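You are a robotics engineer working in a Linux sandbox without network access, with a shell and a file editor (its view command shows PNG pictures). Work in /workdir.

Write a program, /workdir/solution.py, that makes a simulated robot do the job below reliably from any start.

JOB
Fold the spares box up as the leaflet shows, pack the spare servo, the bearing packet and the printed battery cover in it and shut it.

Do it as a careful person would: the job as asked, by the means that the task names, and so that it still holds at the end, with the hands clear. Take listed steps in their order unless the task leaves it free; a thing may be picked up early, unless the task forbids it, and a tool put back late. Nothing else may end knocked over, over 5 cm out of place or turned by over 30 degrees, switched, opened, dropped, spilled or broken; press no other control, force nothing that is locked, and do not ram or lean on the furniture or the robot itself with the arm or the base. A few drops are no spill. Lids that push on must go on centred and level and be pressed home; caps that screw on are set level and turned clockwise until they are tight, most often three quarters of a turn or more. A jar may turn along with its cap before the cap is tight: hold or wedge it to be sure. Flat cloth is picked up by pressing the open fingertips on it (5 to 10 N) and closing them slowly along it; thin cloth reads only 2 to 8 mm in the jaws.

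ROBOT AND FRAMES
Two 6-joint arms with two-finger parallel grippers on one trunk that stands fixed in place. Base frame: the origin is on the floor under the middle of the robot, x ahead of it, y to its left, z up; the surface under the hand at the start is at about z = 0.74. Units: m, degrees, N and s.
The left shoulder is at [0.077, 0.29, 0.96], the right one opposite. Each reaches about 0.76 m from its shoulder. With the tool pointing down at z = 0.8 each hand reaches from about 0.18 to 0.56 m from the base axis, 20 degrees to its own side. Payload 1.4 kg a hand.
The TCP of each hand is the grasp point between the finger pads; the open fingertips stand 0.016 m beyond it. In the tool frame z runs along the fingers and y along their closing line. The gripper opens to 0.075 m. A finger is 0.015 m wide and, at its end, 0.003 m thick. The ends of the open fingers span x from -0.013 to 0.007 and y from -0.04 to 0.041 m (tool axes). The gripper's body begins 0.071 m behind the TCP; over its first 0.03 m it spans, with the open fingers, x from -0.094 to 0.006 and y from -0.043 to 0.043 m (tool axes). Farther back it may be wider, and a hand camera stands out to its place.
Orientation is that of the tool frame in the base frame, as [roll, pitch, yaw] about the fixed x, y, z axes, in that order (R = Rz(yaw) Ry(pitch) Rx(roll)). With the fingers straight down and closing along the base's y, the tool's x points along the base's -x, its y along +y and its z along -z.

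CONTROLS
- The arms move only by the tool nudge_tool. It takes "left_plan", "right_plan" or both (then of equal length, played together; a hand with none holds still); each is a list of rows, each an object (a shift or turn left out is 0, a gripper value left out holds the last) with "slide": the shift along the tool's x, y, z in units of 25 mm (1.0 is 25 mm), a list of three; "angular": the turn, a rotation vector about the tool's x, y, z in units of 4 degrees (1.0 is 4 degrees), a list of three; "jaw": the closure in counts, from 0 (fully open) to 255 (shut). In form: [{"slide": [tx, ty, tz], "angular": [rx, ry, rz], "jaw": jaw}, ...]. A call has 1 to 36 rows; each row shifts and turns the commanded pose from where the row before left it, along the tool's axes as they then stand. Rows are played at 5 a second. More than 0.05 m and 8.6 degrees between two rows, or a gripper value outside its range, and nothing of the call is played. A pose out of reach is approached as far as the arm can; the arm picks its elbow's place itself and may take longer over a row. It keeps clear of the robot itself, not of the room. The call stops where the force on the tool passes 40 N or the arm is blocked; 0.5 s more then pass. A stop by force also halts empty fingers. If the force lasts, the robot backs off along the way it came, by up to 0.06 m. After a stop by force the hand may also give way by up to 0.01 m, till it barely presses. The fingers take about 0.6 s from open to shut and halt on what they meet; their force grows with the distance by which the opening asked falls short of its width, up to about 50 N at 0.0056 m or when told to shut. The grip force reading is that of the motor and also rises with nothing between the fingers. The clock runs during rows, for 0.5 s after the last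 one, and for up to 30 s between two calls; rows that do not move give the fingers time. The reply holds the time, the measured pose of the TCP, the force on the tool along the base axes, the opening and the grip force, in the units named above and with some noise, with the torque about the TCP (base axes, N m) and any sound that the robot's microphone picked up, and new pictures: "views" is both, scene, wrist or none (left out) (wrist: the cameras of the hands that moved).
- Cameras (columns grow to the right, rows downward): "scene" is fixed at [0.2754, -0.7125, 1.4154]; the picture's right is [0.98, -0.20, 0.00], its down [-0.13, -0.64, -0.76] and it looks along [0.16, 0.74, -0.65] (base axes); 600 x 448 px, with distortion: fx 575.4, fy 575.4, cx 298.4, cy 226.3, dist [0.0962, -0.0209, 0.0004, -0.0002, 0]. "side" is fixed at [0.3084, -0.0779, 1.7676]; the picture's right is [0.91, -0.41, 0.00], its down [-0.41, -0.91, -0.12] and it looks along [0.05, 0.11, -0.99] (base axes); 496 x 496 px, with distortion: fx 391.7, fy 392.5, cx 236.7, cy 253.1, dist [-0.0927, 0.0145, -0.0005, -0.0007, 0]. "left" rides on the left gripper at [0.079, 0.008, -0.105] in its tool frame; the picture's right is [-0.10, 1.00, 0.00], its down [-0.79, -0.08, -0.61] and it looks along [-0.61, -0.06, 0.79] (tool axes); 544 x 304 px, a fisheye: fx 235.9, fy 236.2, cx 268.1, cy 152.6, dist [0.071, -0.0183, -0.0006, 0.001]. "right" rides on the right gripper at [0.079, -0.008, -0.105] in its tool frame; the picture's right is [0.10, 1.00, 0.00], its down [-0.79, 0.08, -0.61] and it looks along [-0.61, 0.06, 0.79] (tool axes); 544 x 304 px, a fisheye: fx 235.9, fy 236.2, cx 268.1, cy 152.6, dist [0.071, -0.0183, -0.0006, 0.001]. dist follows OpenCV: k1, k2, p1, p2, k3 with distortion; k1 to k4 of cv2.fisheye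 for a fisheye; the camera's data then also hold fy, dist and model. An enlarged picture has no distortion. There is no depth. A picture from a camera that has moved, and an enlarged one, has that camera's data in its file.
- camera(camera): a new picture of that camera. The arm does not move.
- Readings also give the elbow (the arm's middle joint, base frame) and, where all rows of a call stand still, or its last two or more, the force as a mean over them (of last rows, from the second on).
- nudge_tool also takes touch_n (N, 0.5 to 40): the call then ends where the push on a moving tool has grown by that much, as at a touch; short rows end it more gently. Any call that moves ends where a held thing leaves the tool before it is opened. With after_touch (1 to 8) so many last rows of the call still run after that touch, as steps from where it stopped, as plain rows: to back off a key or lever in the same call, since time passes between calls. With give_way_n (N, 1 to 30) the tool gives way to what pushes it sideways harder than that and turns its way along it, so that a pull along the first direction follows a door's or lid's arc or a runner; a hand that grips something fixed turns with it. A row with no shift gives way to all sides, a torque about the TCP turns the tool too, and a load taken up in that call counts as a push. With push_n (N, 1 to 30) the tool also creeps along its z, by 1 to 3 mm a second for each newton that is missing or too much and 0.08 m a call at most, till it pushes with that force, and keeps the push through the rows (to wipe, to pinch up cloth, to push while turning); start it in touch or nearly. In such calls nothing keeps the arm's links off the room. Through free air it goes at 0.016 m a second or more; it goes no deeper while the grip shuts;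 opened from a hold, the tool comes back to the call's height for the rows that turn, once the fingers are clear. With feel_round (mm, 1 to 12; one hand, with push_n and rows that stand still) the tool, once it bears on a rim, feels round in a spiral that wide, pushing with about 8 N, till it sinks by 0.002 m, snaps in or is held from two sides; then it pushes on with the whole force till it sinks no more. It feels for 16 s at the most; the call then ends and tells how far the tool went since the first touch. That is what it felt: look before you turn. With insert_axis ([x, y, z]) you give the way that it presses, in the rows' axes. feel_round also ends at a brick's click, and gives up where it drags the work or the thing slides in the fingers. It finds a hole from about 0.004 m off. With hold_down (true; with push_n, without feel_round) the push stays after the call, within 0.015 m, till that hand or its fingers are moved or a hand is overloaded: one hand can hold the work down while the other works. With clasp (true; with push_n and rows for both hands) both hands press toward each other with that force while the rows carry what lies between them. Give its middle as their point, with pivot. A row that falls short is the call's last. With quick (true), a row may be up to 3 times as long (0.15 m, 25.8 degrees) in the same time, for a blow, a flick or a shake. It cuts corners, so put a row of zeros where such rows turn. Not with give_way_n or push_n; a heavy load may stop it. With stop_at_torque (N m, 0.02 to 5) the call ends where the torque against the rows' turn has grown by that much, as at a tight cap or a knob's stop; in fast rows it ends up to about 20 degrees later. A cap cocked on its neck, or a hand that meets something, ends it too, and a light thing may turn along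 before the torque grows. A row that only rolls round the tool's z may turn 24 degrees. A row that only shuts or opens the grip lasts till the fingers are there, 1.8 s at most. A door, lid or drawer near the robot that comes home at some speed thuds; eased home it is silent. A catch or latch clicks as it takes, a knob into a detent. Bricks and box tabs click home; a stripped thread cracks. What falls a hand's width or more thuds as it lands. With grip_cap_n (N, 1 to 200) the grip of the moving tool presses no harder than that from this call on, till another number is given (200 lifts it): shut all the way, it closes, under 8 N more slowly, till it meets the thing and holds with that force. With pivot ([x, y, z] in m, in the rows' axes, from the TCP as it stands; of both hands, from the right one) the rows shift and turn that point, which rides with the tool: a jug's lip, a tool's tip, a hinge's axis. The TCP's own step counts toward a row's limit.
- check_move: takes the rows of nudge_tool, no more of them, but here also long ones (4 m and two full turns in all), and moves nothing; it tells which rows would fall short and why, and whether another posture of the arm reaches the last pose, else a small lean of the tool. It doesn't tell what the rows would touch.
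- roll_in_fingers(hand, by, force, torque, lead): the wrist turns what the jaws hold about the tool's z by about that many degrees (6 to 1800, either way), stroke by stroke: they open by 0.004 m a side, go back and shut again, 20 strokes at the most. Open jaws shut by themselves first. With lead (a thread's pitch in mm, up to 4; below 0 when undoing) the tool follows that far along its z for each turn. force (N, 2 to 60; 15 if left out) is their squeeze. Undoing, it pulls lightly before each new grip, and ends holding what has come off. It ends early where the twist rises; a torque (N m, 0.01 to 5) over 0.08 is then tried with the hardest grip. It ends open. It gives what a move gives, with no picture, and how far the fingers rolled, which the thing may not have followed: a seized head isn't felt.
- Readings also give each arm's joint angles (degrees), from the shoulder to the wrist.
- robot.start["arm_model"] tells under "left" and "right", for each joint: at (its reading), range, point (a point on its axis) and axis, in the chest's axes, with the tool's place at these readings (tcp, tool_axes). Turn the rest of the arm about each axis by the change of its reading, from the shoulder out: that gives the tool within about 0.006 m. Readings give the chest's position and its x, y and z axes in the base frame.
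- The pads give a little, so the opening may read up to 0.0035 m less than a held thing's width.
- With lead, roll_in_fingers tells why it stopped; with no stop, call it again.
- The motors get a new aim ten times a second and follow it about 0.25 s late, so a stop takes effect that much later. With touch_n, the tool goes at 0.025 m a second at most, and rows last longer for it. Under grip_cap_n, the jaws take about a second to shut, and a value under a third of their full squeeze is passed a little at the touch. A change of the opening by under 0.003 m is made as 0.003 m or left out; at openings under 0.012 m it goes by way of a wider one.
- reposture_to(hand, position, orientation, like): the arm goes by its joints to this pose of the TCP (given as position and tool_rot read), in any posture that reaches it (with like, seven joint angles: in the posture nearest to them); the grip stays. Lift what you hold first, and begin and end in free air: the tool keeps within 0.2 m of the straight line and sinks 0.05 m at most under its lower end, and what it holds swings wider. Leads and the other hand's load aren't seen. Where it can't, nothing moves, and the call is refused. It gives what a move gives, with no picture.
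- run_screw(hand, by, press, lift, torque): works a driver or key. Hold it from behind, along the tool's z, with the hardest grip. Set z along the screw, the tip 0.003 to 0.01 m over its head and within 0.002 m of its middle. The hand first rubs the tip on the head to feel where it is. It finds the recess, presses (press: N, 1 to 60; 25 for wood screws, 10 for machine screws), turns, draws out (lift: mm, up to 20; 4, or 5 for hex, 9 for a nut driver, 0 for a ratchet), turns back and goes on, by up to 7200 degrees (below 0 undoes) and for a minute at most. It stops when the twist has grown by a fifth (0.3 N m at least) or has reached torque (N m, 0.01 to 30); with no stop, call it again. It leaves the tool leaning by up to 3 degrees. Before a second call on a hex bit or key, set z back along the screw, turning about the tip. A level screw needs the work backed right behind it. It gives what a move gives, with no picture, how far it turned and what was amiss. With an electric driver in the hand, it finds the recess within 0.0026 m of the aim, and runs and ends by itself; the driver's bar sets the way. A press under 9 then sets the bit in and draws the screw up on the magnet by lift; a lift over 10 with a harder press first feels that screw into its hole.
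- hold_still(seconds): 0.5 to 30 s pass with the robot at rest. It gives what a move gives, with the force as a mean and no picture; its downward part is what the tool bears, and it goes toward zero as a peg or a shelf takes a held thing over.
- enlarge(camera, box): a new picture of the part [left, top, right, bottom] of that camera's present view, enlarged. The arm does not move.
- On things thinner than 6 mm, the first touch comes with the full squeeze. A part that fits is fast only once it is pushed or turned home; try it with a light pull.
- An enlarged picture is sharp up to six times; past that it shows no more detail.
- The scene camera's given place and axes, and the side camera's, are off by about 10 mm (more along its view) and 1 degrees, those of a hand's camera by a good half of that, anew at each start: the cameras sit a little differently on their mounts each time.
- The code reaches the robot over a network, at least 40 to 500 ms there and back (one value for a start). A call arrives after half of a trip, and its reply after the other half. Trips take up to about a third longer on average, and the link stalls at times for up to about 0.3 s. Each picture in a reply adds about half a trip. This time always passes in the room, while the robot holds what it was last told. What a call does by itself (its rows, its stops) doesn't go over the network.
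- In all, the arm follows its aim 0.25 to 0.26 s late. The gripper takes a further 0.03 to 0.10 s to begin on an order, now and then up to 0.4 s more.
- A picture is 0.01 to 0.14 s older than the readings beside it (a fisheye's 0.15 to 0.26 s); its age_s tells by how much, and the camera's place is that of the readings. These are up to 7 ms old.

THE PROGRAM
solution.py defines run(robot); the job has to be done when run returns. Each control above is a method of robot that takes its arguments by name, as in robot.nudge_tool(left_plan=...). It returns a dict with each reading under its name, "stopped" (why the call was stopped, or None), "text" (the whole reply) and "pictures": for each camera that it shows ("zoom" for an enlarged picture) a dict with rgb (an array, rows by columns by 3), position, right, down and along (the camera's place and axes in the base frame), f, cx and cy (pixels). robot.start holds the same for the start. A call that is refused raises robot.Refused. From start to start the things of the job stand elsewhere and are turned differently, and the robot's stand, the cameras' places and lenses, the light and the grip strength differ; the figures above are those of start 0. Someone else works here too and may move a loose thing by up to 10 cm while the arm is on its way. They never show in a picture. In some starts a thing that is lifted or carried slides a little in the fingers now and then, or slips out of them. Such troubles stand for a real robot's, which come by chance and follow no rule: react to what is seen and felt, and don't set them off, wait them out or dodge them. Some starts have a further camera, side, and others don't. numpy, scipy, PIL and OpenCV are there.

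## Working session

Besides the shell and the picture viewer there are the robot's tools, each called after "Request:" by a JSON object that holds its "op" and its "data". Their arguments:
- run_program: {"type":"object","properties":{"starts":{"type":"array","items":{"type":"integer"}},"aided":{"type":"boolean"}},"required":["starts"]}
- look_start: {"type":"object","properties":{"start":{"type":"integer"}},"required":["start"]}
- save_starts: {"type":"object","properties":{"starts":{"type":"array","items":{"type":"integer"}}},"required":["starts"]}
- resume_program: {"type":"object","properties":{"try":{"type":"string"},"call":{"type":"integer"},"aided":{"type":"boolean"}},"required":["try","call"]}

Start 0 reads:
t: 0.0
left_position: [0.3095, 0.1329, 0.9516]
left_tool_rot: [179.7, 0.8, -180.0]
left_wrist_force: [0.4, 0.4, -0.5]
left_moment: [0.01, -0.02, 0.0]
left_gripper_width: 0.0749
left_finger_force: 0.0
left_joint angles: [30.0, 14.1, 0.0, 95.0, 70.3, 90.7, 30.0]
left_elbow: [0.1331, 0.258, 1.216]
right_position: [0.3057, -0.133, 0.9765]
right_tool_rot: [179.1, 0.2, -180.0]
right_wrist_force: [-0.4, 0.5, -1.0]
right_moment: [0.01, -0.01, 0.03]
right_gripper_width: 0.0749
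right_finger_force: 0.0
right_joint angles: [29.6, 13.1, 0.0, 90.8, 75.6, 89.3, 29.6]
right_elbow: [0.129, -0.261, 1.2169]
chest position: [-0.0001, -0.0001, 0.9598]
chest axes: [[1.0, 0.0, 0.0], [0.0, 1.0, 0.0], [0.0, 0.0, 1.0]]
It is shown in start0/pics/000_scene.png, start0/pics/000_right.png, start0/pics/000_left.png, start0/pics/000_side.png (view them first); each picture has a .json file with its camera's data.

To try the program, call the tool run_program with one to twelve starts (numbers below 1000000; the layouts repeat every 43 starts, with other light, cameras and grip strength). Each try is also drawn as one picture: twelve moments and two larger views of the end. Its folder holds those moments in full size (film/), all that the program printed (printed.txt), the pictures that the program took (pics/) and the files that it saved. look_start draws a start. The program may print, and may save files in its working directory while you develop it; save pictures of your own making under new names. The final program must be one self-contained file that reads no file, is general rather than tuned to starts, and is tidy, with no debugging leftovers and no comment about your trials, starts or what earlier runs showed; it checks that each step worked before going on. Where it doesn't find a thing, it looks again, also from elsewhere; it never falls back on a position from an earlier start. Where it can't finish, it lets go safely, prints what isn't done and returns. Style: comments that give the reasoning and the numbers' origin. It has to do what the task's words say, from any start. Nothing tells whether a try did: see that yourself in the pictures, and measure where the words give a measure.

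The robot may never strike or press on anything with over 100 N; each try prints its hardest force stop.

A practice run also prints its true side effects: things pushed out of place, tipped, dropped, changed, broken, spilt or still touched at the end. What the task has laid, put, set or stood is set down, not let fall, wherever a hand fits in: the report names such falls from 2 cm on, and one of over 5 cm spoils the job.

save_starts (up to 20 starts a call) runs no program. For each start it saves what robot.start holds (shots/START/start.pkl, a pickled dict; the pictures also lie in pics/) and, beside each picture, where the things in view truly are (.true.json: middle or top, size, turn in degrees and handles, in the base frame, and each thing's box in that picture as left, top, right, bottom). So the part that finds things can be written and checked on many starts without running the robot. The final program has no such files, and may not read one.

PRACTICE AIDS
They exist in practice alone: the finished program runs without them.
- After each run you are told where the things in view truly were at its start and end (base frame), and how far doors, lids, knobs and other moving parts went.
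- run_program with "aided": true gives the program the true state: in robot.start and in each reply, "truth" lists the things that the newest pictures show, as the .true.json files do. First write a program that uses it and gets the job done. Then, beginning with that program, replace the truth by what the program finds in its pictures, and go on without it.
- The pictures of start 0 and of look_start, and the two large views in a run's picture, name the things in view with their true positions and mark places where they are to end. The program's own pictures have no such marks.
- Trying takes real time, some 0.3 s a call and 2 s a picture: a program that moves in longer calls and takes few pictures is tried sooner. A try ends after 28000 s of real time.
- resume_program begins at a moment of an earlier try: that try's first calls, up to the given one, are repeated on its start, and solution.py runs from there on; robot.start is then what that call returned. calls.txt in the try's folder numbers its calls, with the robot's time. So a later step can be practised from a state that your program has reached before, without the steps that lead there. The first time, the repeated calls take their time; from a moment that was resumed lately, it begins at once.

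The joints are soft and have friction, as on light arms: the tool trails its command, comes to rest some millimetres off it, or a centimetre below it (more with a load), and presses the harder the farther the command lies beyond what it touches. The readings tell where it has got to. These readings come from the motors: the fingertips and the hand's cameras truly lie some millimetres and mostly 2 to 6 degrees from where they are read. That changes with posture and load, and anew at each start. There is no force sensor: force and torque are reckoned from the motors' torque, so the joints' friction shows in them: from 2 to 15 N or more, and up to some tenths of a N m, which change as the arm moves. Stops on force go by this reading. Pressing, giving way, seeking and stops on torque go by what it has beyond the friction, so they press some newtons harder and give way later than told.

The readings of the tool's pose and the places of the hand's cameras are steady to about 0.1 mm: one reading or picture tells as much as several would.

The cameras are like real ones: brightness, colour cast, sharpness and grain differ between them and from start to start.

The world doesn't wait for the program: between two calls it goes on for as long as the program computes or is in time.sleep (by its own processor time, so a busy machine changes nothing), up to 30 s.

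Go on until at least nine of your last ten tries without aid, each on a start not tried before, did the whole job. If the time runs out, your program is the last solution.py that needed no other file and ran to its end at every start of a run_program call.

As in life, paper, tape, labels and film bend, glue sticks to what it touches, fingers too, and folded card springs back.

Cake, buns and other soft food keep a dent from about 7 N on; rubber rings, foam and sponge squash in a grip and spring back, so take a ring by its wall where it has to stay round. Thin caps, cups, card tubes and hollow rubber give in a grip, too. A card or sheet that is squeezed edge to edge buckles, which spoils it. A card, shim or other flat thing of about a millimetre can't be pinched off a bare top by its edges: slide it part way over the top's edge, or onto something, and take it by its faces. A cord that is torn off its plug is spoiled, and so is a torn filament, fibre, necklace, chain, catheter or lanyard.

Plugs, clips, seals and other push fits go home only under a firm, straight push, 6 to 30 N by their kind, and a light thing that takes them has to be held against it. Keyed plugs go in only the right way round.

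```bash
cd /workdir; ls -laR . | head -50; cat start0/pics/*.json
```

```text
.:
total 16
drwxr-xr-x  4 agent agent 4096 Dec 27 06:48 .
drwxr-xr-x 22 root  root  4096 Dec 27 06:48 ..
drwxr-xr-x  2 agent agent 4096 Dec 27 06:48 pics
drwxr-xr-x  3 agent agent 4096 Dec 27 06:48 start0

./pics:
total 8
drwxr-xr-x 2 agent agent 4096 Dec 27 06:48 .
drwxr-xr-x 4 agent agent 4096 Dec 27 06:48 ..

./start0:
total 12
drwxr-xr-x 3 agent agent 4096 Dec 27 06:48 .
drwxr-xr-x 4 agent agent 4096 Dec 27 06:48 ..
drwxr-xr-x 2 agent agent 4096 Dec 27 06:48 pics

./start0/pics:
total 1352
drwxr-xr-x 2 agent agent   4096 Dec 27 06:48 .
drwxr-xr-x 3 agent agent   4096 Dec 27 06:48 ..
-rw-r--r-- 1 agent agent    270 Jan  1  1970 000_left.json
-rw-r--r-- 1 agent agent 264838 Jan  1  1970 000_left.png
-rw-r--r-- 1 agent agent    273 Jan  1  1970 000_right.json
-rw-r--r-- 1 agent agent 286258 Jan  1  1970 000_right.png
-rw-r--r-- 1 agent agent    276 Jan  1  1970 000_scene.json
-rw-r--r-- 1 agent agent 400457 Jan  1  1970 000_scene.png
-rw-r--r-- 1 agent agent    278 Jan  1  1970 000_side.json
-rw-r--r-- 1 agent agent 404908 Jan  1  1970 000_side.png
{"position": [0.229, 0.14, 1.0551], "right": [0.0962, 0.9953, 0.0072], "down": [0.7795, -0.0799, 0.6213], "along": [0.619, -0.0542, -0.7836], "f": 235.9, "cx": 268.1, "cy": 152.6, "fy": 236.2, "dist": [0.071, -0.0183, -0.0006, 0.001], "model": "fisheye", "age_s": 0.184}{"position": [0.2258, -0.1428, 1.0807], "right": [-0.0985, 0.995, 0.0148], "down": [0.7866, 0.0687, 0.6137], "along": [0.6096, 0.0722, -0.7894], "f": 235.9, "cx": 268.1, "cy": 152.6, "fy": 236.2, "dist": [0.071, -0.0183, -0.0006, 0.001], "model": "fisheye", "age_s": 0.163}{"position": [0.2754, -0.7125, 1.4154], "right": [0.979, -0.2039, 0.0], "down": [-0.1323, -0.6353, -0.7608], "along":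 [0.1551, 0.7448, -0.649], "f": 575.4, "cx": 298.4, "cy": 226.3, "fy": 575.4, "dist": [0.0962, -0.0209, 0.0004, -0.0002, 0], "model": "radial", "age_s": 0.071}{"position": [0.3084, -0.0779, 1.7676], "right": [0.9121, -0.4099, 0.0], "down": [-0.4072, -0.906, -0.1154], "along": [0.0473, 0.1053, -0.9933], "f": 391.7, "cx": 236.7, "cy": 253.1, "fy": 392.5, "dist": [-0.0927, 0.0145, -0.0005, -0.0007, 0], "model": "radial", "age_s": 0.094}
```

View /workdir/start0/pics/000_scene.png

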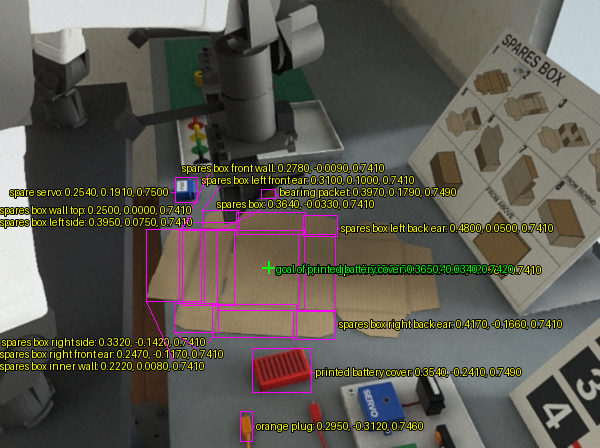

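View /workdir/start0/pics/000_side.png

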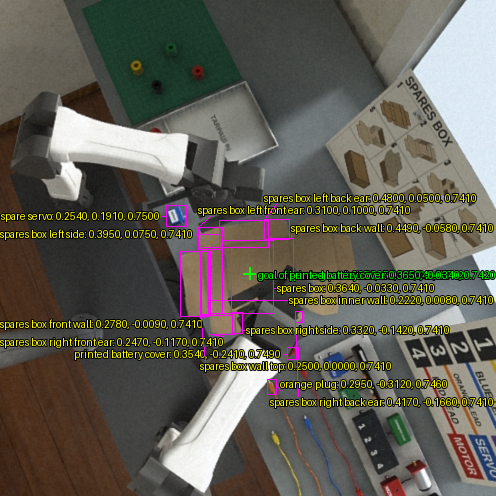

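View /workdir/start0/pics/000_left.png

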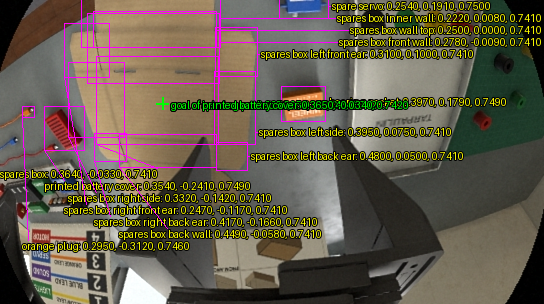

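View /workdir/start0/pics/000_right.png

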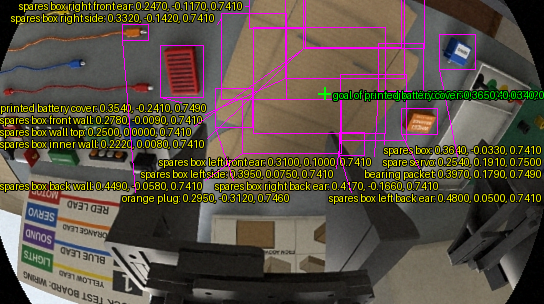

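Request:
{"op": "save_starts", "data": {"starts": [0,1,2,3,4,5,6,7,8,9,10,11,12,13,14,15,16,17,18,19]}}

```text
shots/0: start.pkl, pics/000_scene.true.json, pics/000_right.true.json, pics/000_left.true.json, pics/000_side.true.json
shots/1: start.pkl, pics/000_scene.true.json, pics/000_right.true.json, pics/000_left.true.json, pics/000_side.true.json
shots/2: start.pkl, pics/000_scene.true.json, pics/000_right.true.json, pics/000_left.true.json, pics/000_side.true.json
shots/3: start.pkl, pics/000_scene.true.json, pics/000_right.true.json, pics/000_left.true.json, pics/000_side.true.json
shots/4: start.pkl, pics/000_scene.true.json, pics/000_right.true.json, pics/000_left.true.json, pics/000_side.true.json
shots/5: start.pkl, pics/000_scene.true.json, pics/000_right.true.json, pics/000_left.true.json, pics/000_side.true.json
shots/6: start.pkl, pics/000_scene.true.json, pics/000_right.true.json, pics/000_left.true.json, pics/000_side.true.json
shots/7: start.pkl, pics/000_scene.true.json, pics/000_right.true.json, pics/000_left.true.json, pics/000_side.true.json
shots/8: start.pkl, pics/000_scene.true.json, pics/000_right.true.json, pics/000_left.true.json, pics/000_side.true.json
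shots/9: start.pkl, pics/000_scene.true.json, pics/000_right.true.json, pics/000_left.true.json, pics/000_side.true.json
shots/10: start.pkl, pics/000_scene.true.json, pics/000_right.true.json, pics/000_left.true.json, pics/000_side.true.json
shots/11: start.pkl, pics/000_scene.true.json, pics/000_right.true.json, pics/000_left.true.json, pics/000_side.true.json
shots/12: start.pkl, pics/000_scene.true.json, pics/000_right.true.json, pics/000_left.true.json, pics/000_side.true.json
shots/13: start.pkl, pics/000_scene.true.json, pics/000_right.true.json, pics/000_left.true.json, pics/000_side.true.json
shots/14: start.pkl, pics/000_scene.true.json, pics/000_right.true.json, pics/000_left.true.json, pics/000_side.true.json
shots/15: start.pkl, pics/000_scene.true.json, pics/000_right.true.json, pics/000_left.true.json, pics/000_side.true.json
shots/16: start.pkl, pics/000_scene.true.json, pics/000_right.true.json, pics/000_left.true.json, pics/000_side.true.json
shots/17: start.pkl, pics/000_scene.true.json, pics/000_right.true.json, pics/000_left.true.json, pics/000_side.true.json
shots/18: start.pkl, pics/000_scene.true.json, pics/000_right.true.json, pics/000_left.true.json, pics/000_side.true.json
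shots/19: start.pkl, pics/000_scene.true.json, pics/000_right.true.json, pics/000_left.true.json, pics/000_side.true.json
```

```bash
cd /workdir; ls -R shots | head -40; nproc; free -g; python3 -c "import numpy, scipy, cv2, PIL; print(numpy.__version__, scipy.__version__, cv2.__version__, PIL.__version__)"; python3 --version; pip list 2>/dev/null
```

```text
shots:
0
1
10
11
12
13
14
15
16
17
18
19
2
3
4
5
6
7
8
9

shots/0:
pics
start.pkl

shots/0/pics:
000_left.json
000_left.png
000_left.true.json
000_right.json
000_right.png
000_right.true.json
000_scene.json
000_scene.png
000_scene.true.json
000_side.json
000_side.png
000_side.true.json

2
               total        used        free      shared  buff/cache   available
Mem:               3           0           3           0           0           3
Swap:              0           0           0
2.3.5 1.16.1 4.12.0 12.3.0
Python 3.13.15
```

```bash
cd /workdir; cat shots/0/pics/000_scene.true.json; echo; python3 -c "
import pickle
d=pickle.load(open('shots/0/start.pkl','rb'))
for k,v in d.items():
    if k=='pictures':
        for c,p in v.items(): print(c,{a:(b.shape if a=='rgb' else b) for a,b in p.items()})
    else: print(k,':',v)
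"
```

```text
{"time_s": 0.0, "things": [{"name": "spares box", "centre": [0.364, -0.033, 0.741], "size": [0.172, 0.124, 0.002], "yaw": -106.0, "tilt": 0, "foot_top_z": [0.74, 0.742], "box": [217, 230, 304, 310]}, {"name": "spare servo", "centre": [0.254, 0.191, 0.75], "size": [0.054, 0.041, 0.02], "yaw": -93.0, "tilt": 0, "foot_top_z": [0.74, 0.76], "box": [175, 177, 197, 202]}, {"name": "spares box inside", "top": [0.365, -0.034, 0.742], "size": [0.146, 0.091], "yaw": -106.0}, {"name": "bearing packet", "centre": [0.397, 0.179, 0.749], "size": [0.056, 0.038, 0.018], "yaw": -88.0, "tilt": 0, "foot_top_z": [0.74, 0.758], "box": [261, 189, 275, 198]}, {"name": "printed battery cover", "centre": [0.354, -0.241, 0.749], "size": [0.044, 0.072, 0.018], "yaw": -85.0, "tilt": 0, "foot_top_z": [0.74, 0.758], "box": [252, 348, 311, 392]}, {"name": "spares box left front ear", "centre": [0.31, 0.1, 0.741], "handles": [[0.285, 0.095, 0.741]], "moves": "turns", "axis": [0.28, 0.96, 0.0], "pivot": [0.338, 0.092, 0.741], "now": -0.0, "shut_open": [90.0, 0.0], "box": [202, 210, 238, 230]}, {"name": "spares box left side", "centre": [0.395, 0.075, 0.741], "moves": "turns", "axis": [0.96, -0.28, 0.0], "pivot": [0.388, 0.049, 0.741], "now": -0.0, "shut_open": [90.0, 0.0], "box": [236, 212, 305, 234]}, {"name": "spares box right side", "centre": [0.332, -0.142, 0.741], "moves": "turns", "axis": [-0.96, 0.28, 0.0], "pivot": [0.34, -0.116, 0.741], "now": -0.0, "shut_open": [90.0, 0.0], "box": [212, 304, 296, 337]}, {"name": "spares box right front ear", "centre": [0.247, -0.117, 0.741], "handles": [[0.226, -0.107, 0.741]], "moves": "turns", "axis": [0.28, 0.96, 0.0], "pivot": [0.275, -0.126, 0.741], "now": -0.0, "shut_open": [90.0, 0.0], "box": [174, 303, 218, 332]}, {"name": "spares box front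 wall", "centre": [0.278, -0.009, 0.741], "moves": "turns", "axis": [0.28, 0.96, 0.0], "pivot": [0.304, -0.016, 0.741], "now": -0.0, "shut_open": [90.0, 0.0], "box": [182, 229, 234, 305]}, {"name": "spares box wall top", "centre": [0.25, 0.0, 0.741], "moves": "turns", "axis": [0.28, 0.96, 0.0], "pivot": [0.252, -0.001, 0.741], "now": -0.0, "shut_open": [90.0, 0.0], "box": [179, 230, 204, 301]}, {"name": "spares box inner wall", "centre": [0.222, 0.008, 0.741], "handles": [[0.204, 0.013, 0.741]], "moves": "turns", "axis": [0.28, 0.96, 0.0], "pivot": [0.248, 0.0, 0.741], "now": -0.0, "shut_open": [90.0, 0.0], "box": [146, 229, 201, 301]}, {"name": "spares box right back ear", "centre": [0.417, -0.166, 0.741], "handles": [[0.44, -0.168, 0.741]], "moves": "turns", "axis": [-0.28, -0.96, 0.0], "pivot": [0.389, -0.159, 0.741], "now": 0.0, "shut_open": [90.0, 0.0], "box": [293, 310, 335, 339]}, {"name": "spares box left back ear", "centre": [0.48, 0.05, 0.741], "handles": [[0.498, 0.034, 0.741]], "moves": "turns", "axis": [-0.28, -0.96, 0.0], "pivot": [0.453, 0.059, 0.741], "now": 0.0, "shut_open": [90.0, 0.0], "box": [303, 215, 337, 236]}, {"name": "spares box back wall", "centre": [0.449, -0.058, 0.741], "moves": "turns", "axis": [-0.28, -0.96, 0.0], "pivot": [0.423, -0.051, 0.741], "now": -0.0, "shut_open": [90.0, 0.0], "box": [298, 234, 335, 311]}, {"name": "orange plug", "centre": [0.295, -0.312, 0.746], "size": [0.012, 0.012, 0.04], "yaw": -90.0, "tilt": 90, "foot_top_z": [0.74, 0.752], "box": [240, 411, 252, 441]}]}
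stopped : None
text : t: 0.0
left_position: [0.3095, 0.1329, 0.9516]
left_tool_rot: [179.7, 0.8, -180.0]
left_wrist_force: [0.4, 0.4, -0.5]
left_moment: [0.01, -0.02, 0.0]
left_gripper_width: 0.0749
left_finger_force: 0.0
left_joint angles: [30.0, 14.1, 0.0, 95.0, 70.3, 90.7, 30.0]
left_elbow: [0.1331, 0.258, 1.216]
right_position: [0.3057, -0.133, 0.9765]
right_tool_rot: [179.1, 0.2, -180.0]
right_wrist_force: [-0.4, 0.5, -1.0]
right_moment: [0.01, -0.01, 0.03]
right_gripper_width: 0.0749
right_finger_force: 0.0
right_joint angles: [29.6, 13.1, 0.0, 90.8, 75.6, 89.3, 29.6]
right_elbow: [0.129, -0.261, 1.2169]
chest position: [-0.0001, -0.0001, 0.9598]
chest axes: [[1.0, 0.0, 0.0], [0.0, 1.0, 0.0], [0.0, 0.0, 1.0]]
t : 0.0
left_position : [0.3095, 0.1329, 0.9516]
left_tool_rot : [179.7, 0.8, -180.0]
left_wrist_force : [0.4, 0.4, -0.5]
left_moment : [0.01, -0.02, 0.0]
left_gripper_width : 0.0749
left_finger_force : 0.0
left_joint angles : [30.0, 14.1, 0.0, 95.0, 70.3, 90.7, 30.0]
left_elbow : [0.1331, 0.258, 1.216]
right_position : [0.3057, -0.133, 0.9765]
right_tool_rot : [179.1, 0.2, -180.0]
right_wrist_force : [-0.4, 0.5, -1.0]
right_moment : [0.01, -0.01, 0.03]
right_gripper_width : 0.0749
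right_finger_force : 0.0
right_joint angles : [29.6, 13.1, 0.0, 90.8, 75.6, 89.3, 29.6]
right_elbow : [0.129, -0.261, 1.2169]
chest position : [-0.0001, -0.0001, 0.9598]
chest axes : [[1.0, 0.0, 0.0], [0.0, 1.0, 0.0], [0.0, 0.0, 1.0]]
scene {'position': array([ 0.2754, -0.7125,  1.4154]), 'right': array([ 0.979 , -0.2039,  0.    ]), 'down': array([-0.1323, -0.6353, -0.7608]), 'along': array([ 0.1551,  0.7448, -0.649 ]), 'f': 575.4, 'cx': 298.4, 'cy': 226.3, 'fy': 575.4, 'dist': array([ 0.0962, -0.0209,  0.0004, -0.0002,  0.    ]), 'model': 'radial', 'age_s': 0.071, 'rgb': (448, 600, 3)}
right {'position': array([ 0.2258, -0.1428,  1.0807]), 'right': array([-0.0985,  0.995 ,  0.0148]), 'down': array([0.7866, 0.0687, 0.6137]), 'along': array([ 0.6096,  0.0722, -0.7894]), 'f': 235.9, 'cx': 268.1, 'cy': 152.6, 'fy': 236.2, 'dist': array([ 0.071 , -0.0183, -0.0006,  0.001 ]), 'model': 'fisheye', 'age_s': 0.163, 'rgb': (304, 544, 3)}
left {'position': array([0.229 , 0.14  , 1.0551]), 'right': array([0.0962, 0.9953, 0.0072]), 'down': array([ 0.7795, -0.0799,  0.6213]), 'along': array([ 0.619 , -0.0542, -0.7836]), 'f': 235.9, 'cx': 268.1, 'cy': 152.6, 'fy': 236.2, 'dist': array([ 0.071 , -0.0183, -0.0006,  0.001 ]), 'model': 'fisheye', 'age_s': 0.184, 'rgb': (304, 544, 3)}
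side {'position': array([ 0.3084, -0.0779,  1.7676]), 'right': array([ 0.9121, -0.4099,  0.    ]), 'down': array([-0.4072, -0.906 , -0.1154]), 'along': array([ 0.0473,  0.1053, -0.9933]), 'f': 391.7, 'cx': 236.7, 'cy': 253.1, 'fy': 392.5, 'dist': array([-0.0927,  0.0145, -0.0005, -0.0007,  0.    ]), 'model': 'radial', 'age_s': 0.094, 'rgb': (496, 496, 3)}
arm_model : {'left': {'at': [29.99, 14.08, 0.0, 95.03, 70.33, 90.71, 30.0], 'range': [[-148.0, 173.0], [-88.0, 118.0], [0.0, 0.0], [2.0, 175.0], [-88.0, 88.0], [2.0, 178.0], [-118.0, 118.0]], 'point': [[0.06, 0.3, -0.0409], [0.0773, 0.29, 0.0], [0.0773, 0.29, 0.0], [0.1329, 0.2579, 0.2561], [0.3505, 0.1324, 0.2326], [0.3853, 0.1123, 0.1589], [0.3516, 0.1322, 0.1233]], 'axis': [[0.0, 0.0, -1.0], [0.4998, 0.8661, 0.0], [0.0, 0.0, 0.0], [0.4998, 0.8661, 0.0], [0.4998, 0.8661, 0.0], [0.8661, -0.4998, 0.0098], [-0.0147, -0.0058, 0.9999]], 'slides': [False, False, False, False, False, False, False], 'tcp': [0.3095, 0.133, -0.0084], 'tool_axes': [[-0.9999, -0.0003, -0.0147], [-0.0004, 1.0, 0.0058], [0.0147, 0.0058, -0.9999]]}, 'right': {'at': [29.63, 13.1, 0.0, 90.76, 75.58, 89.34, 29.62], 'range': [[-148.0, 173.0], [-88.0, 118.0], [0.0, 0.0], [2.0, 175.0], [-88.0, 88.0], [2.0, 178.0], [-118.0, 118.0]], 'point': [[0.06, -0.3, -0.0409], [0.0774, -0.2901, 0.0], [0.0774, -0.2901, 0.0], [0.1294, -0.2605, 0.2571], [0.3487, -0.1358, 0.2567], [0.3836, -0.1159, 0.1831], [0.3494, -0.1349, 0.1474]], 'axis': [[0.0, 0.0, 1.0], [-0.4944, 0.8692, 0.0], [0.0, 0.0, 0.0], [-0.4944, 0.8692, 0.0], [-0.4944, 0.8692, 0.0], [-0.8692, -0.4944, -0.0098], [0.0028, 0.0149, -0.9999]], 'slides': [False, False, False, False, False, False, False], 'tcp': [0.3058, -0.133, 0.0163], 'tool_axes': [[-1.0, -0.0002, -0.0028], [-0.0003, 0.9999, 0.0149], [0.0028, 0.0149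, -0.9999]]}}
```

```bash
cd /workdir; python3 -c "
from PIL import Image
im=Image.open('shots/0/pics/000_scene.png'); im.resize((1500,1120),Image.LANCZOS).save('/tmp/a.png')
"
```

```text
(no output)
```

View /tmp/a.png

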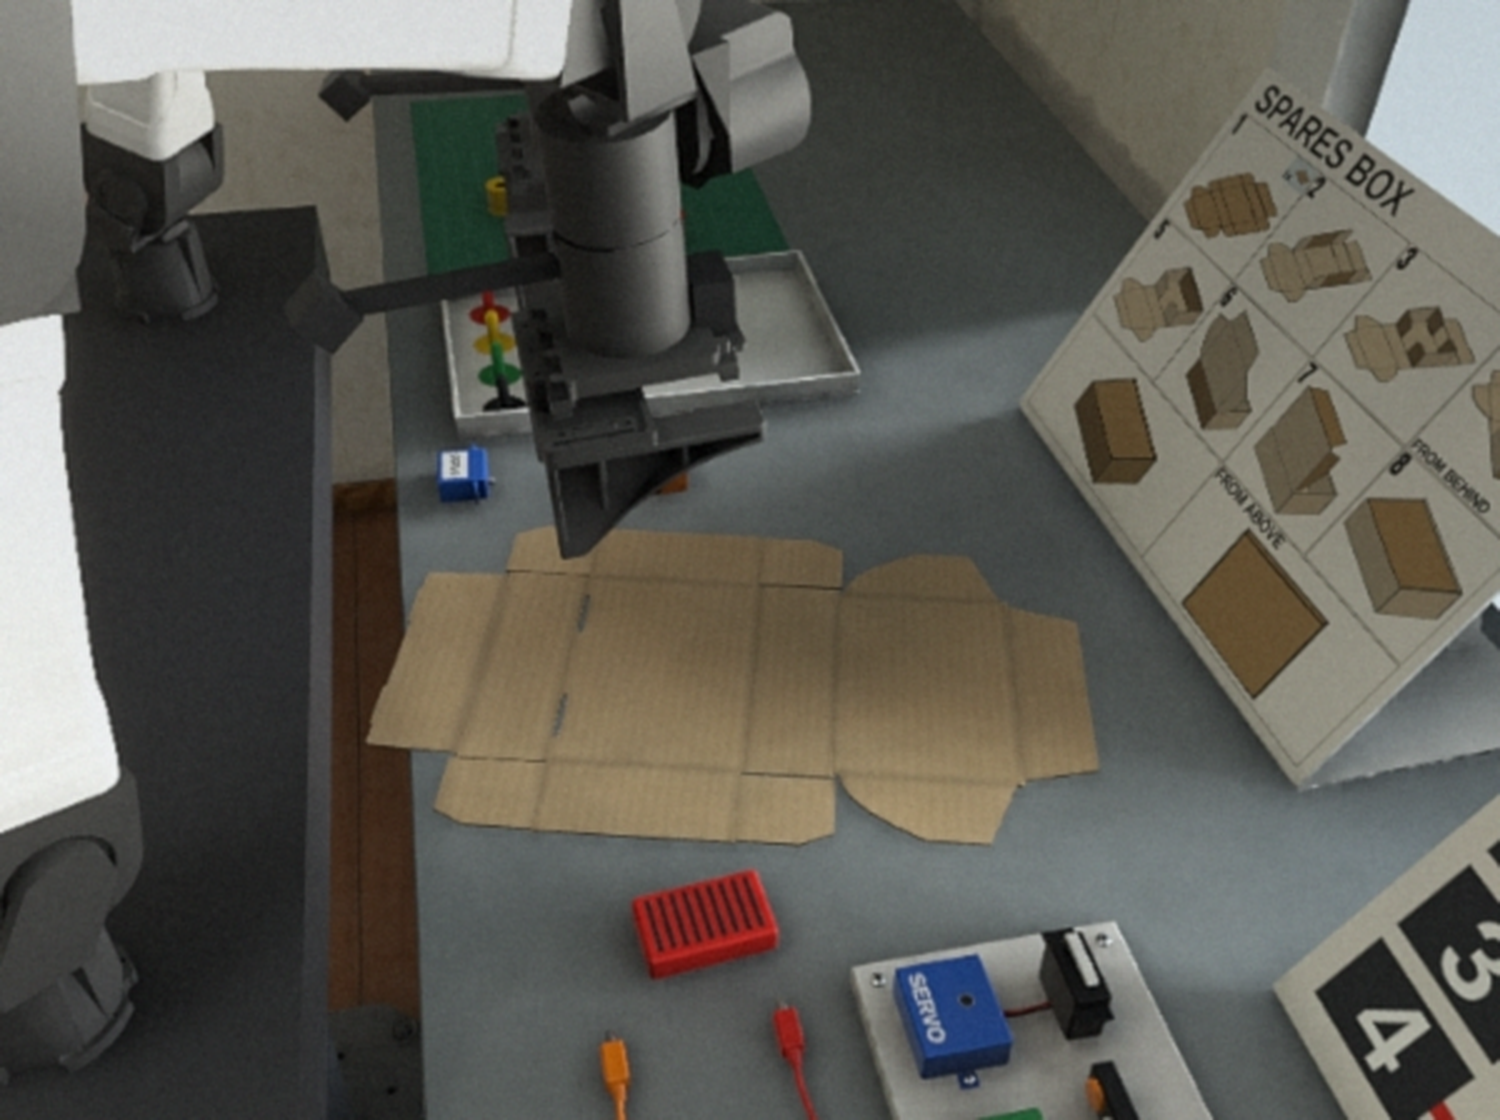

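```bash
cd /workdir; python3 -c "
from PIL import Image
import json
W=Image.new('RGB',(600*3,448*3))
for i in range(9):
    W.paste(Image.open(f'shots/{i+1}/pics/000_scene.png').resize((600,448)),((i%3)*600,(i//3)*448))
W.save('/tmp/a.png')
for i in range(20):
    seen={}
    for c in ['scene','side','left','right']:
        try: t=json.load(open(f'shots/{i}/pics/000_{c}.true.json'))
        except: continue
        for th in t['things']: seen[th['name']]=th
    print(i,[ (n,seen[n].get('centre'),seen[n].get('size'),seen[n].get('yaw')) for n in ['spares box','spare servo','bearing packet','printed battery cover'] if n in seen])
    print('    ',[n for n in seen if not n.startswith('spares box')])
"
cat > solution.py <<'EOF'
def run(robot):
    robot.enlarge(camera="scene", box=[400, 20, 600, 320])
    robot.enlarge(camera="scene", box=[450, 50, 560, 150])
    robot.enlarge(camera="scene", box=[500, 80, 600, 180])
    robot.enlarge(camera="scene", box=[420, 110, 550, 220])
    robot.enlarge(camera="side", box=[330, 60, 496, 260])
    robot.enlarge(camera="scene", box=[140, 200, 300, 340])
    robot.enlarge(camera="scene", box=[290, 200, 450, 340])
EOF
```

```text
0 [('spares box', [0.364, -0.033, 0.741], [0.172, 0.124, 0.002], -106.0), ('spare servo', [0.254, 0.191, 0.75], [0.054, 0.041, 0.02], -93.0), ('bearing packet', [0.397, 0.179, 0.749], [0.056, 0.038, 0.018], -88.0), ('printed battery cover', [0.354, -0.241, 0.749], [0.044, 0.072, 0.018], -85.0)]
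     ['spare servo', 'bearing packet', 'printed battery cover', 'orange plug']
1 [('spares box', [0.391, 0.093, 0.741], [0.172, 0.124, 0.002], -90.0), ('spare servo', [0.327, 0.283, 0.75], [0.054, 0.041, 0.02], -10.0), ('bearing packet', [0.438, 0.278, 0.749], [0.056, 0.038, 0.018], 166.0), ('printed battery cover', [0.293, -0.112, 0.749], [0.044, 0.072, 0.018], -59.0)]
     ['spare servo', 'bearing packet', 'printed battery cover', 'orange plug', 'red plug']
2 [('spares box', [0.308, 0.034, 0.741], [0.172, 0.124, 0.002], -97.0), ('spare servo', [0.231, 0.191, 0.752], [0.054, 0.041, 0.02], -51.0), ('bearing packet', [0.33, 0.208, 0.749], [0.056, 0.038, 0.018], -26.0), ('printed battery cover', [0.316, -0.186, 0.749], [0.044, 0.072, 0.018], -123.0)]
     ['spare servo', 'bearing packet', 'printed battery cover', 'white tray']
3 [('spares box', [0.349, 0.038, 0.741], [0.172, 0.124, 0.002], -61.0), ('spare servo', [0.279, 0.243, 0.75], [0.054, 0.041, 0.02], 92.0), ('bearing packet', [0.39, 0.245, 0.749], [0.056, 0.038, 0.018], -96.0), ('printed battery cover', [0.258, -0.188, 0.749], [0.044, 0.072, 0.018], 87.0)]
     ['spare servo', 'bearing packet', 'printed battery cover', 'white tray']
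4 [('spares box', [0.331, -0.039, 0.741], [0.172, 0.124, 0.002], -102.0), ('spare servo', [0.287, 0.201, 0.75], [0.054, 0.041, 0.02], -77.0), ('bearing packet', [0.386, 0.155, 0.749], [0.056, 0.038, 0.018], -130.0), ('printed battery cover', [0.284, -0.198, 0.75], [0.044, 0.072, 0.018], -170.0)]
     ['spare servo', 'bearing packet', 'printed battery cover', 'red plug']
5 [('spares box', [0.477, -0.084, 0.741], [0.172, 0.124, 0.002], -96.0), ('spare servo', [0.356, 0.074, 0.75], [0.054, 0.041, 0.02], -107.0), ('bearing packet', [0.542, 0.099, 0.749], [0.056, 0.038, 0.018], -104.0), ('printed battery cover', [0.466, -0.293, 0.749], [0.044, 0.072, 0.018], -123.0)]
     ['spare servo', 'bearing packet', 'printed battery cover', 'white tray']
6 [('spares box', [0.373, 0.037, 0.741], [0.172, 0.124, 0.002], -91.0), ('spare servo', [0.334, 0.242, 0.75], [0.054, 0.041, 0.02], -49.0), ('bearing packet', [0.511, 0.222, 0.749], [0.056, 0.038, 0.018], 95.0), ('printed battery cover', [0.392, -0.167, 0.749], [0.044, 0.072, 0.018], 151.0)]
     ['spare servo', 'bearing packet', 'printed battery cover', 'white tray', 'orange plug']
7 [('spares box', [0.383, 0.081, 0.741], [0.172, 0.124, 0.002], -87.0), ('spare servo', [0.199, 0.134, 0.751], [0.054, 0.041, 0.02], 96.0), ('bearing packet', [0.326, 0.212, 0.751], [0.056, 0.038, 0.018], 7.0), ('printed battery cover', [0.272, -0.228, 0.749], [0.044, 0.072, 0.018], -99.0)]
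     ['spare servo', 'bearing packet', 'printed battery cover', 'white tray']
8 [('spares box', [0.336, 0.021, 0.741], [0.172, 0.124, 0.002], -58.0), ('spare servo', [0.307, 0.2, 0.75], [0.054, 0.041, 0.02], 13.0), ('bearing packet', [0.406, 0.205, 0.751], [0.056, 0.038, 0.018], 106.0), ('printed battery cover', [0.376, -0.231, 0.749], [0.044, 0.072, 0.018], -15.0)]
     ['spare servo', 'bearing packet', 'printed battery cover']
9 [('spares box', [0.466, 0.041, 0.741], [0.172, 0.124, 0.002], -115.0), ('spare servo', [0.406, 0.229, 0.751], [0.054, 0.041, 0.02], -3.0), ('bearing packet', [0.695, 0.123, 0.749], [0.056, 0.038, 0.018], -173.0), ('printed battery cover', [0.487, -0.18, 0.749], [0.044, 0.072, 0.018], 62.0)]
     ['spare servo', 'bearing packet', 'printed battery cover', 'orange plug', 'red plug']
10 [('spares box', [0.414, -0.074, 0.741], [0.172, 0.124, 0.002], -71.0), ('spare servo', [0.353, 0.14, 0.75], [0.054, 0.041, 0.02], 65.0), ('bearing packet', [0.482, 0.156, 0.749], [0.056, 0.038, 0.018], -93.0), ('printed battery cover', [0.322, -0.289, 0.749], [0.044, 0.072, 0.018], -101.0)]
     ['spare servo', 'bearing packet', 'printed battery cover', 'white tray']
11 [('spares box', [0.369, 0.061, 0.741], [0.172, 0.124, 0.002], -61.0), ('spare servo', [0.316, 0.241, 0.75], [0.054, 0.041, 0.02], -44.0), ('bearing packet', [0.58, 0.241, 0.751], [0.056, 0.038, 0.018], 49.0), ('printed battery cover', [0.475, -0.143, 0.749], [0.044, 0.072, 0.018], -144.0)]
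     ['spare servo', 'bearing packet', 'printed battery cover', 'orange plug', 'red plug']
12 [('spares box', [0.367, 0.016, 0.741], [0.172, 0.124, 0.002], -73.0), ('spare servo', [0.38, 0.191, 0.75], [0.054, 0.041, 0.02], 155.0), ('bearing packet', [0.488, 0.203, 0.75], [0.056, 0.038, 0.018], -39.0), ('printed battery cover', [0.426, -0.181, 0.749], [0.044, 0.072, 0.018], 80.0)]
     ['spare servo', 'bearing packet', 'printed battery cover']
13 [('spares box', [0.373, -0.063, 0.741], [0.172, 0.124, 0.002], -122.0), ('spare servo', [0.27, 0.148, 0.75], [0.054, 0.041, 0.02], 41.0), ('bearing packet', [0.512, 0.093, 0.749], [0.056, 0.038, 0.018], -178.0), ('printed battery cover', [0.311, -0.278, 0.749], [0.044, 0.072, 0.018], 148.0)]
     ['spare servo', 'bearing packet', 'printed battery cover', 'red plug', 'orange plug']
14 [('spares box', [0.328, 0.016, 0.741], [0.172, 0.124, 0.002], -111.0), ('spare servo', [0.269, 0.178, 0.752], [0.054, 0.041, 0.02], 143.0), ('bearing packet', [0.571, 0.186, 0.749], [0.056, 0.038, 0.018], -152.0), ('printed battery cover', [0.27, -0.217, 0.749], [0.044, 0.072, 0.018], 29.0)]
     ['spare servo', 'bearing packet', 'printed battery cover', 'white tray']
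15 [('spares box', [0.38, -0.007, 0.741], [0.172, 0.124, 0.002], -113.0), ('spare servo', [0.264, 0.201, 0.75], [0.054, 0.041, 0.02], 165.0), ('bearing packet', [0.407, 0.2, 0.749], [0.056, 0.038, 0.018], 156.0), ('printed battery cover', [0.3, -0.211, 0.749], [0.044, 0.072, 0.018], -62.0)]
     ['spare servo', 'bearing packet', 'printed battery cover', 'white tray']
16 [('spares box', [0.36, 0.077, 0.741], [0.172, 0.124, 0.002], -84.0), ('spare servo', [0.261, 0.242, 0.75], [0.054, 0.041, 0.02], 43.0), ('bearing packet', [0.441, 0.235, 0.751], [0.056, 0.038, 0.018], -147.0), ('printed battery cover', [0.469, -0.127, 0.749], [0.044, 0.072, 0.018], 129.0)]
     ['spare servo', 'bearing packet', 'printed battery cover', 'orange plug']
17 [('spares box', [0.362, 0.011, 0.741], [0.172, 0.124, 0.002], -118.0), ('spare servo', [0.54, 0.193, 0.75], [0.054, 0.041, 0.02], 170.0), ('bearing packet', [0.46, 0.192, 0.749], [0.056, 0.038, 0.018], -119.0), ('printed battery cover', [0.383, -0.212, 0.749], [0.044, 0.072, 0.018], -94.0)]
     ['spare servo', 'bearing packet', 'printed battery cover']
18 [('spares box', [0.339, 0.016, 0.741], [0.172, 0.124, 0.002], -108.0), ('spare servo', [0.302, 0.189, 0.751], [0.054, 0.041, 0.02], 158.0), ('bearing packet', [0.502, 0.186, 0.749], [0.056, 0.038, 0.018], -54.0), ('printed battery cover', [0.325, -0.23, 0.749], [0.044, 0.072, 0.018], -123.0)]
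     ['spare servo', 'bearing packet', 'printed battery cover']
19 [('spares box', [0.408, -0.087, 0.741], [0.172, 0.124, 0.002], -66.0), ('spare servo', [0.241, 0.122, 0.75], [0.054, 0.041, 0.02], 26.0), ('bearing packet', [0.507, 0.135, 0.749], [0.056, 0.038, 0.018], 111.0), ('printed battery cover', [0.393, -0.267, 0.75], [0.044, 0.072, 0.018], 41.0)]
     ['spare servo', 'bearing packet', 'printed battery cover', 'red plug']
```

View /tmp/a.png

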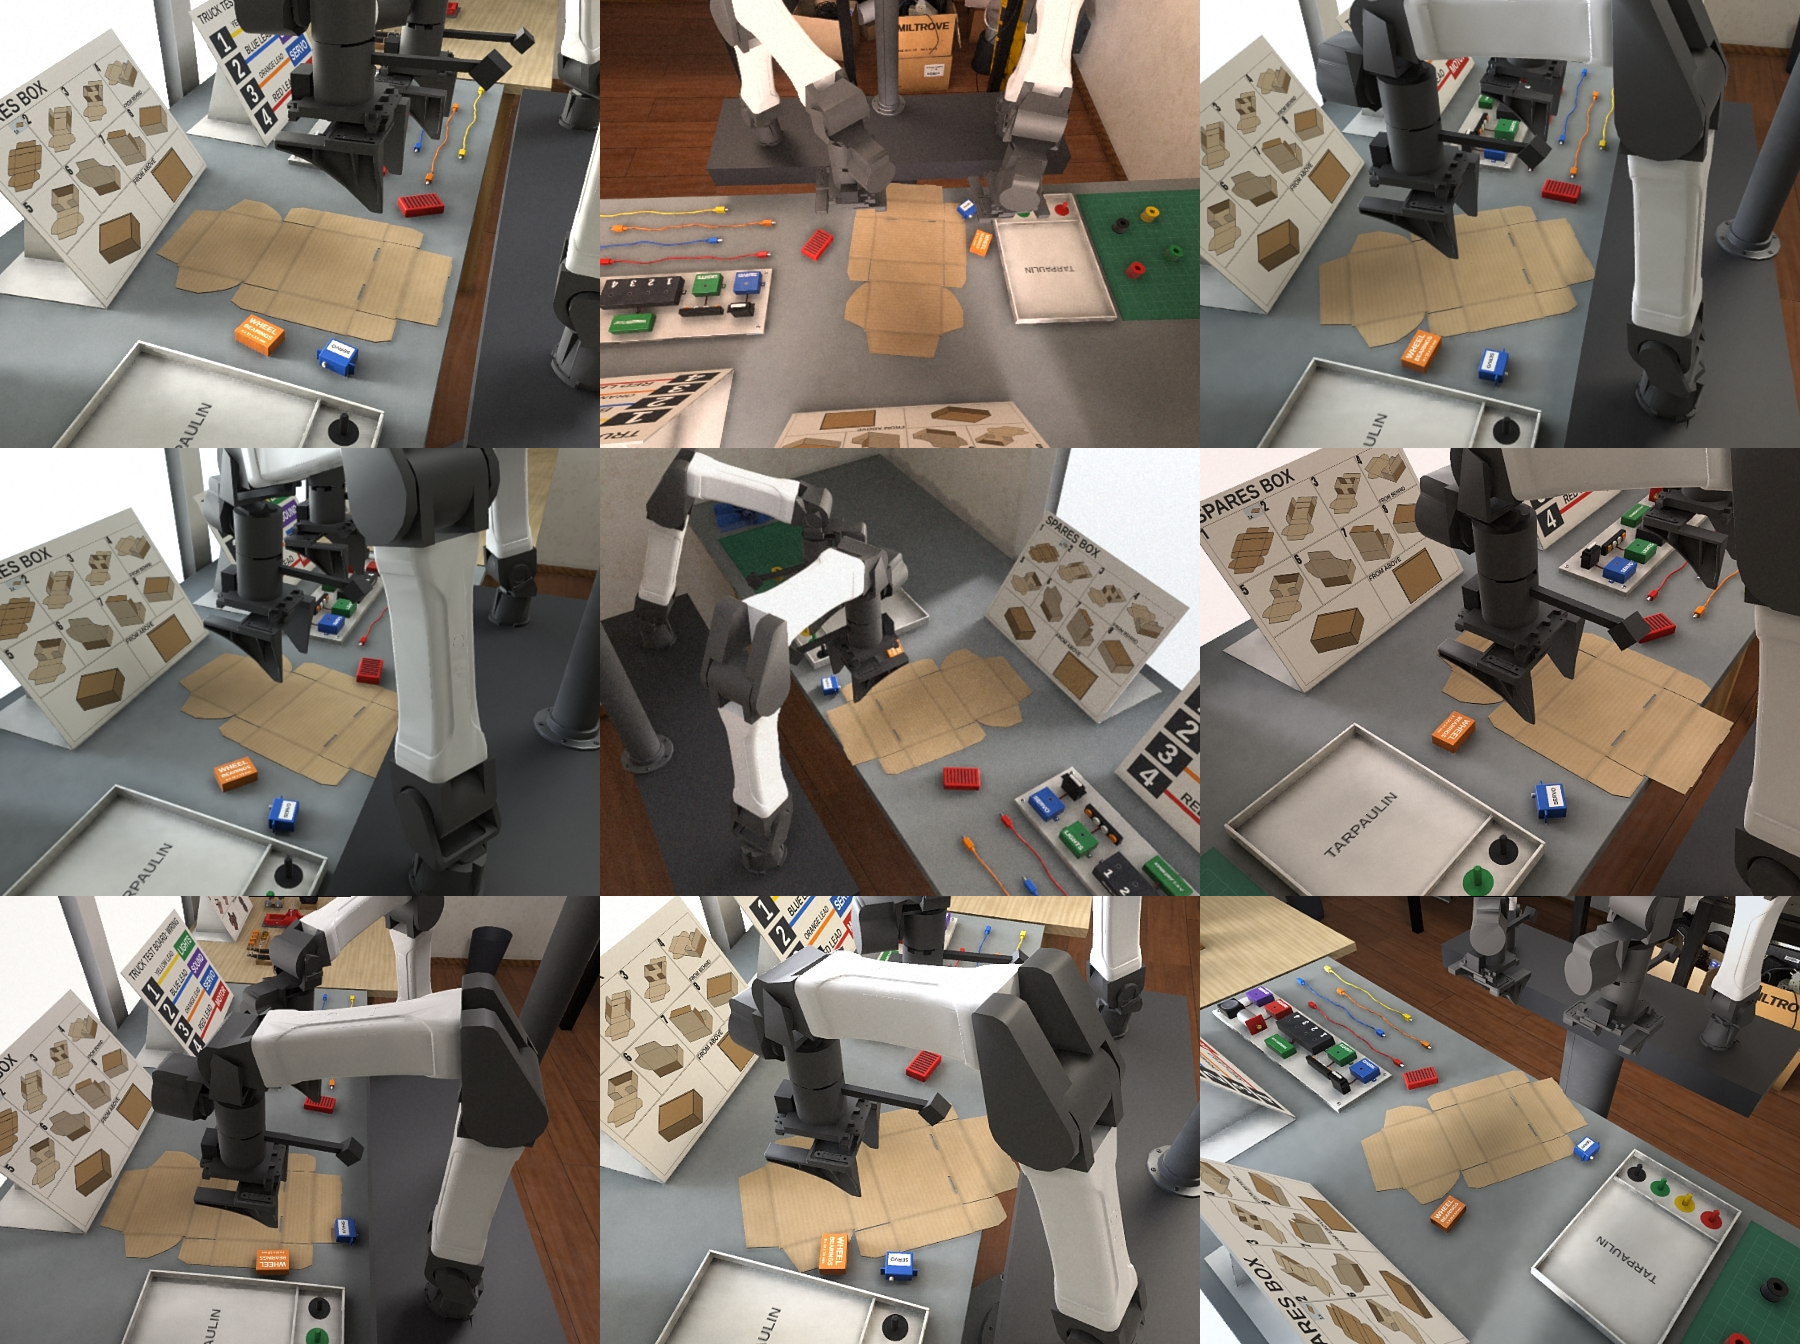

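Request:
{"op": "run_program", "data": {"starts": [0], "aided": true}}

```text
start 0: the program ran to its end; ended at 4 s after 7 calls; force stops 0; side effects: none; picture: runs/002_start0/film.png
truly, at the start (base frame, m): spares box middle [0.364, -0.033, 0.741], turned -106.0 degrees; spare servo middle [0.254, 0.191, 0.75], turned -93.0 degrees; spares box inside top [0.365, -0.034, 0.742], turned -106.0 degrees; bearing packet middle [0.397, 0.179, 0.749], turned -88.0 degrees; printed battery cover middle [0.354, -0.241, 0.749], turned -85.0 degrees; spares box left front ear middle [0.31, 0.1, 0.741], turned to -0.0 degrees (shut 90.0, open 0.0); spares box left side middle [0.395, 0.075, 0.741], turned to -0.0 degrees (shut 90.0, open 0.0); spares box right side middle [0.332, -0.142, 0.741], turned to -0.0 degrees (shut 90.0, open 0.0); spares box right front ear middle [0.247, -0.117, 0.741], turned to -0.0 degrees (shut 90.0, open 0.0); spares box front wall middle [0.278, -0.009, 0.741], turned to -0.0 degrees (shut 90.0, open 0.0); spares box wall top middle [0.25, 0.0, 0.741], turned to -0.0 degrees (shut 90.0, open 0.0); spares box inner wall middle [0.222, 0.008, 0.741], turned to -0.0 degrees (shut 90.0, open 0.0); spares box right back ear middle [0.417, -0.166, 0.741], turned to 0.0 degrees (shut 90.0, open 0.0); spares box left back ear middle [0.48, 0.05, 0.741], turned to 0.0 degrees (shut 90.0, open 0.0); spares box back wall middle [0.449, -0.058, 0.741], turned to -0.0 degrees (shut 90.0, open 0.0); orange plug middle [0.295, -0.312, 0.746], turned -90.0 degrees
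truly, at the end (base frame, m): spares box middle [0.364, -0.033, 0.741], turned -106.0 degrees; spare servo middle [0.254, 0.191, 0.75], turned -93.0 degrees; spares box inside top [0.365, -0.034, 0.742], turned -106.0 degrees; bearing packet middle [0.397, 0.179, 0.749], turned -88.0 degrees; printed battery cover middle [0.354, -0.241, 0.749], turned -85.0 degrees; spares box left front ear middle [0.31, 0.1, 0.741], turned to -0.0 degrees (shut 90.0, open 0.0); spares box left side middle [0.395, 0.075, 0.741], turned to -0.0 degrees (shut 90.0, open 0.0); spares box right side middle [0.332, -0.142, 0.741], turned to -0.0 degrees (shut 90.0, open 0.0); spares box right front ear middle [0.247, -0.117, 0.741], turned to -0.0 degrees (shut 90.0, open 0.0); spares box front wall middle [0.278, -0.009, 0.741], turned to -0.0 degrees (shut 90.0, open 0.0); spares box wall top middle [0.25, 0.0, 0.741], turned to -0.0 degrees (shut 90.0, open 0.0); spares box inner wall middle [0.222, 0.008, 0.741], turned to -0.0 degrees (shut 90.0, open 0.0); spares box right back ear middle [0.417, -0.166, 0.741], turned to 0.0 degrees (shut 90.0, open 0.0); spares box left back ear middle [0.48, 0.05, 0.741], turned to 0.0 degrees (shut 90.0, open 0.0); spares box back wall middle [0.449, -0.058, 0.741], turned to -0.0 degrees (shut 90.0, open 0.0); orange plug middle [0.295, -0.312, 0.746], turned -90.0 degrees
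truly, parts that move: spares box left front ear turns from 90 (shut) to 0 (open) degrees: -0 at the start, -0 to -0 on the way, -0 at the end; spares box left side turns from 90 (shut) to 0 (open) degrees: -0 at the start, -0 to -0 on the way, -0 at the end; spares box right side turns from 90 (shut) to 0 (open) degrees: -0 at the start, -0 to -0 on the way, -0 at the end; spares box right front ear turns from 90 (shut) to 0 (open) degrees: -0 at the start, -0 to -0 on the way, -0 at the end; spares box front wall turns from 90 (shut) to 0 (open) degrees: -0 at the start, -0 to -0 on the way, -0 at the end; spares box wall top turns from 90 (shut) to 0 (open) degrees: -0 at the start, -0 to -0 on the way, -0 at the end; spares box inner wall turns from 90 (shut) to 0 (open) degrees: -0 at the start, -0 to -0 on the way, -0 at the end; spares box right back ear turns from 90 (shut) to 0 (open) degrees: 0 at the start, 0 to 0 on the way, 0 at the end
```

```bash
cd /workdir; ls -R runs/002_start0; cat runs/002_start0/calls.txt; python3 -c "
from PIL import Image
import glob
for f in sorted(glob.glob('runs/002_start0/pics/*.png')): print(f, Image.open(f).size)
"
```

```text
runs/002_start0:
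calls.txt
film
film.png
pics
printed.txt
solution.py

runs/002_start0/film:
00_0s.png
01_0s.png
02_0s.png
03_0s.png
04_0s.png
05_0s.png
06_4s.png
07_4s.png
08_4s.png
09_4s.png
10_4s.png
11_4s.png

runs/002_start0/pics:
000_left.json
000_left.png
000_right.json
000_right.png
000_scene.json
000_scene.png
000_side.json
000_side.png
001_zoom.json
001_zoom.png
002_zoom.json
002_zoom.png
003_zoom.json
003_zoom.png
004_zoom.json
004_zoom.png
005_zoom.json
005_zoom.png
006_zoom.json
006_zoom.png
007_zoom.json
007_zoom.png
1 0.2 s enlarge
2 0.8 s enlarge
3 1.3 s enlarge
4 1.8 s enlarge
5 2.4 s enlarge
6 2.9 s enlarge
7 3.4 s enlarge
runs/002_start0/pics/000_left.png (544, 304)
runs/002_start0/pics/000_right.png (544, 304)
runs/002_start0/pics/000_scene.png (600, 448)
runs/002_start0/pics/000_side.png (496, 496)
runs/002_start0/pics/001_zoom.png (600, 447)
runs/002_start0/pics/002_zoom.png (600, 447)
runs/002_start0/pics/003_zoom.png (600, 447)
runs/002_start0/pics/004_zoom.png (600, 447)
runs/002_start0/pics/005_zoom.png (496, 496)
runs/002_start0/pics/006_zoom.png (600, 447)
runs/002_start0/pics/007_zoom.png (600, 447)
```

```bash
cd /workdir; cat > mont.py <<'EOF'
import sys
from PIL import Image, ImageDraw
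def mont(files, out, cols=3, scale=1.0):
    ims=[Image.open(f).convert('RGB') for f in files]
    ims=[i.resize((int(i.width*scale),int(i.height*scale)),Image.LANCZOS) for i in ims]
    w=max(i.width for i in ims); h=max(i.height for i in ims)
    rows=(len(ims)+cols-1)//cols
    W=Image.new('RGB',(w*cols,h*rows))
    for k,i in enumerate(ims):
        ImageDraw.Draw(i).text((3,3),'/'.join(files[k].split('/')[-3:]).replace('/pics',''),fill=(255,255,0))
        W.paste(i,((k%cols)*w,(k//cols)*h))
    W.save(out)
if __name__=='__main__':
    mont(sys.argv[4:], sys.argv[1], int(sys.argv[2]), float(sys.argv[3]))
EOF
python3 mont.py /tmp/a.png 3 1 runs/002_start0/pics/00[1-46-7]_zoom.png; cat runs/002_start0/pics/006_zoom.json
```

```text
{"position": [0.2754, -0.7125, 1.4154], "right": [0.979, -0.2039, 0.0], "down": [-0.1323, -0.6353, -0.7608], "along": [0.1551, 0.7448, -0.649], "f": 1842.6, "cx": 549.2, "cy": 84.1, "age_s": 0.085}
```

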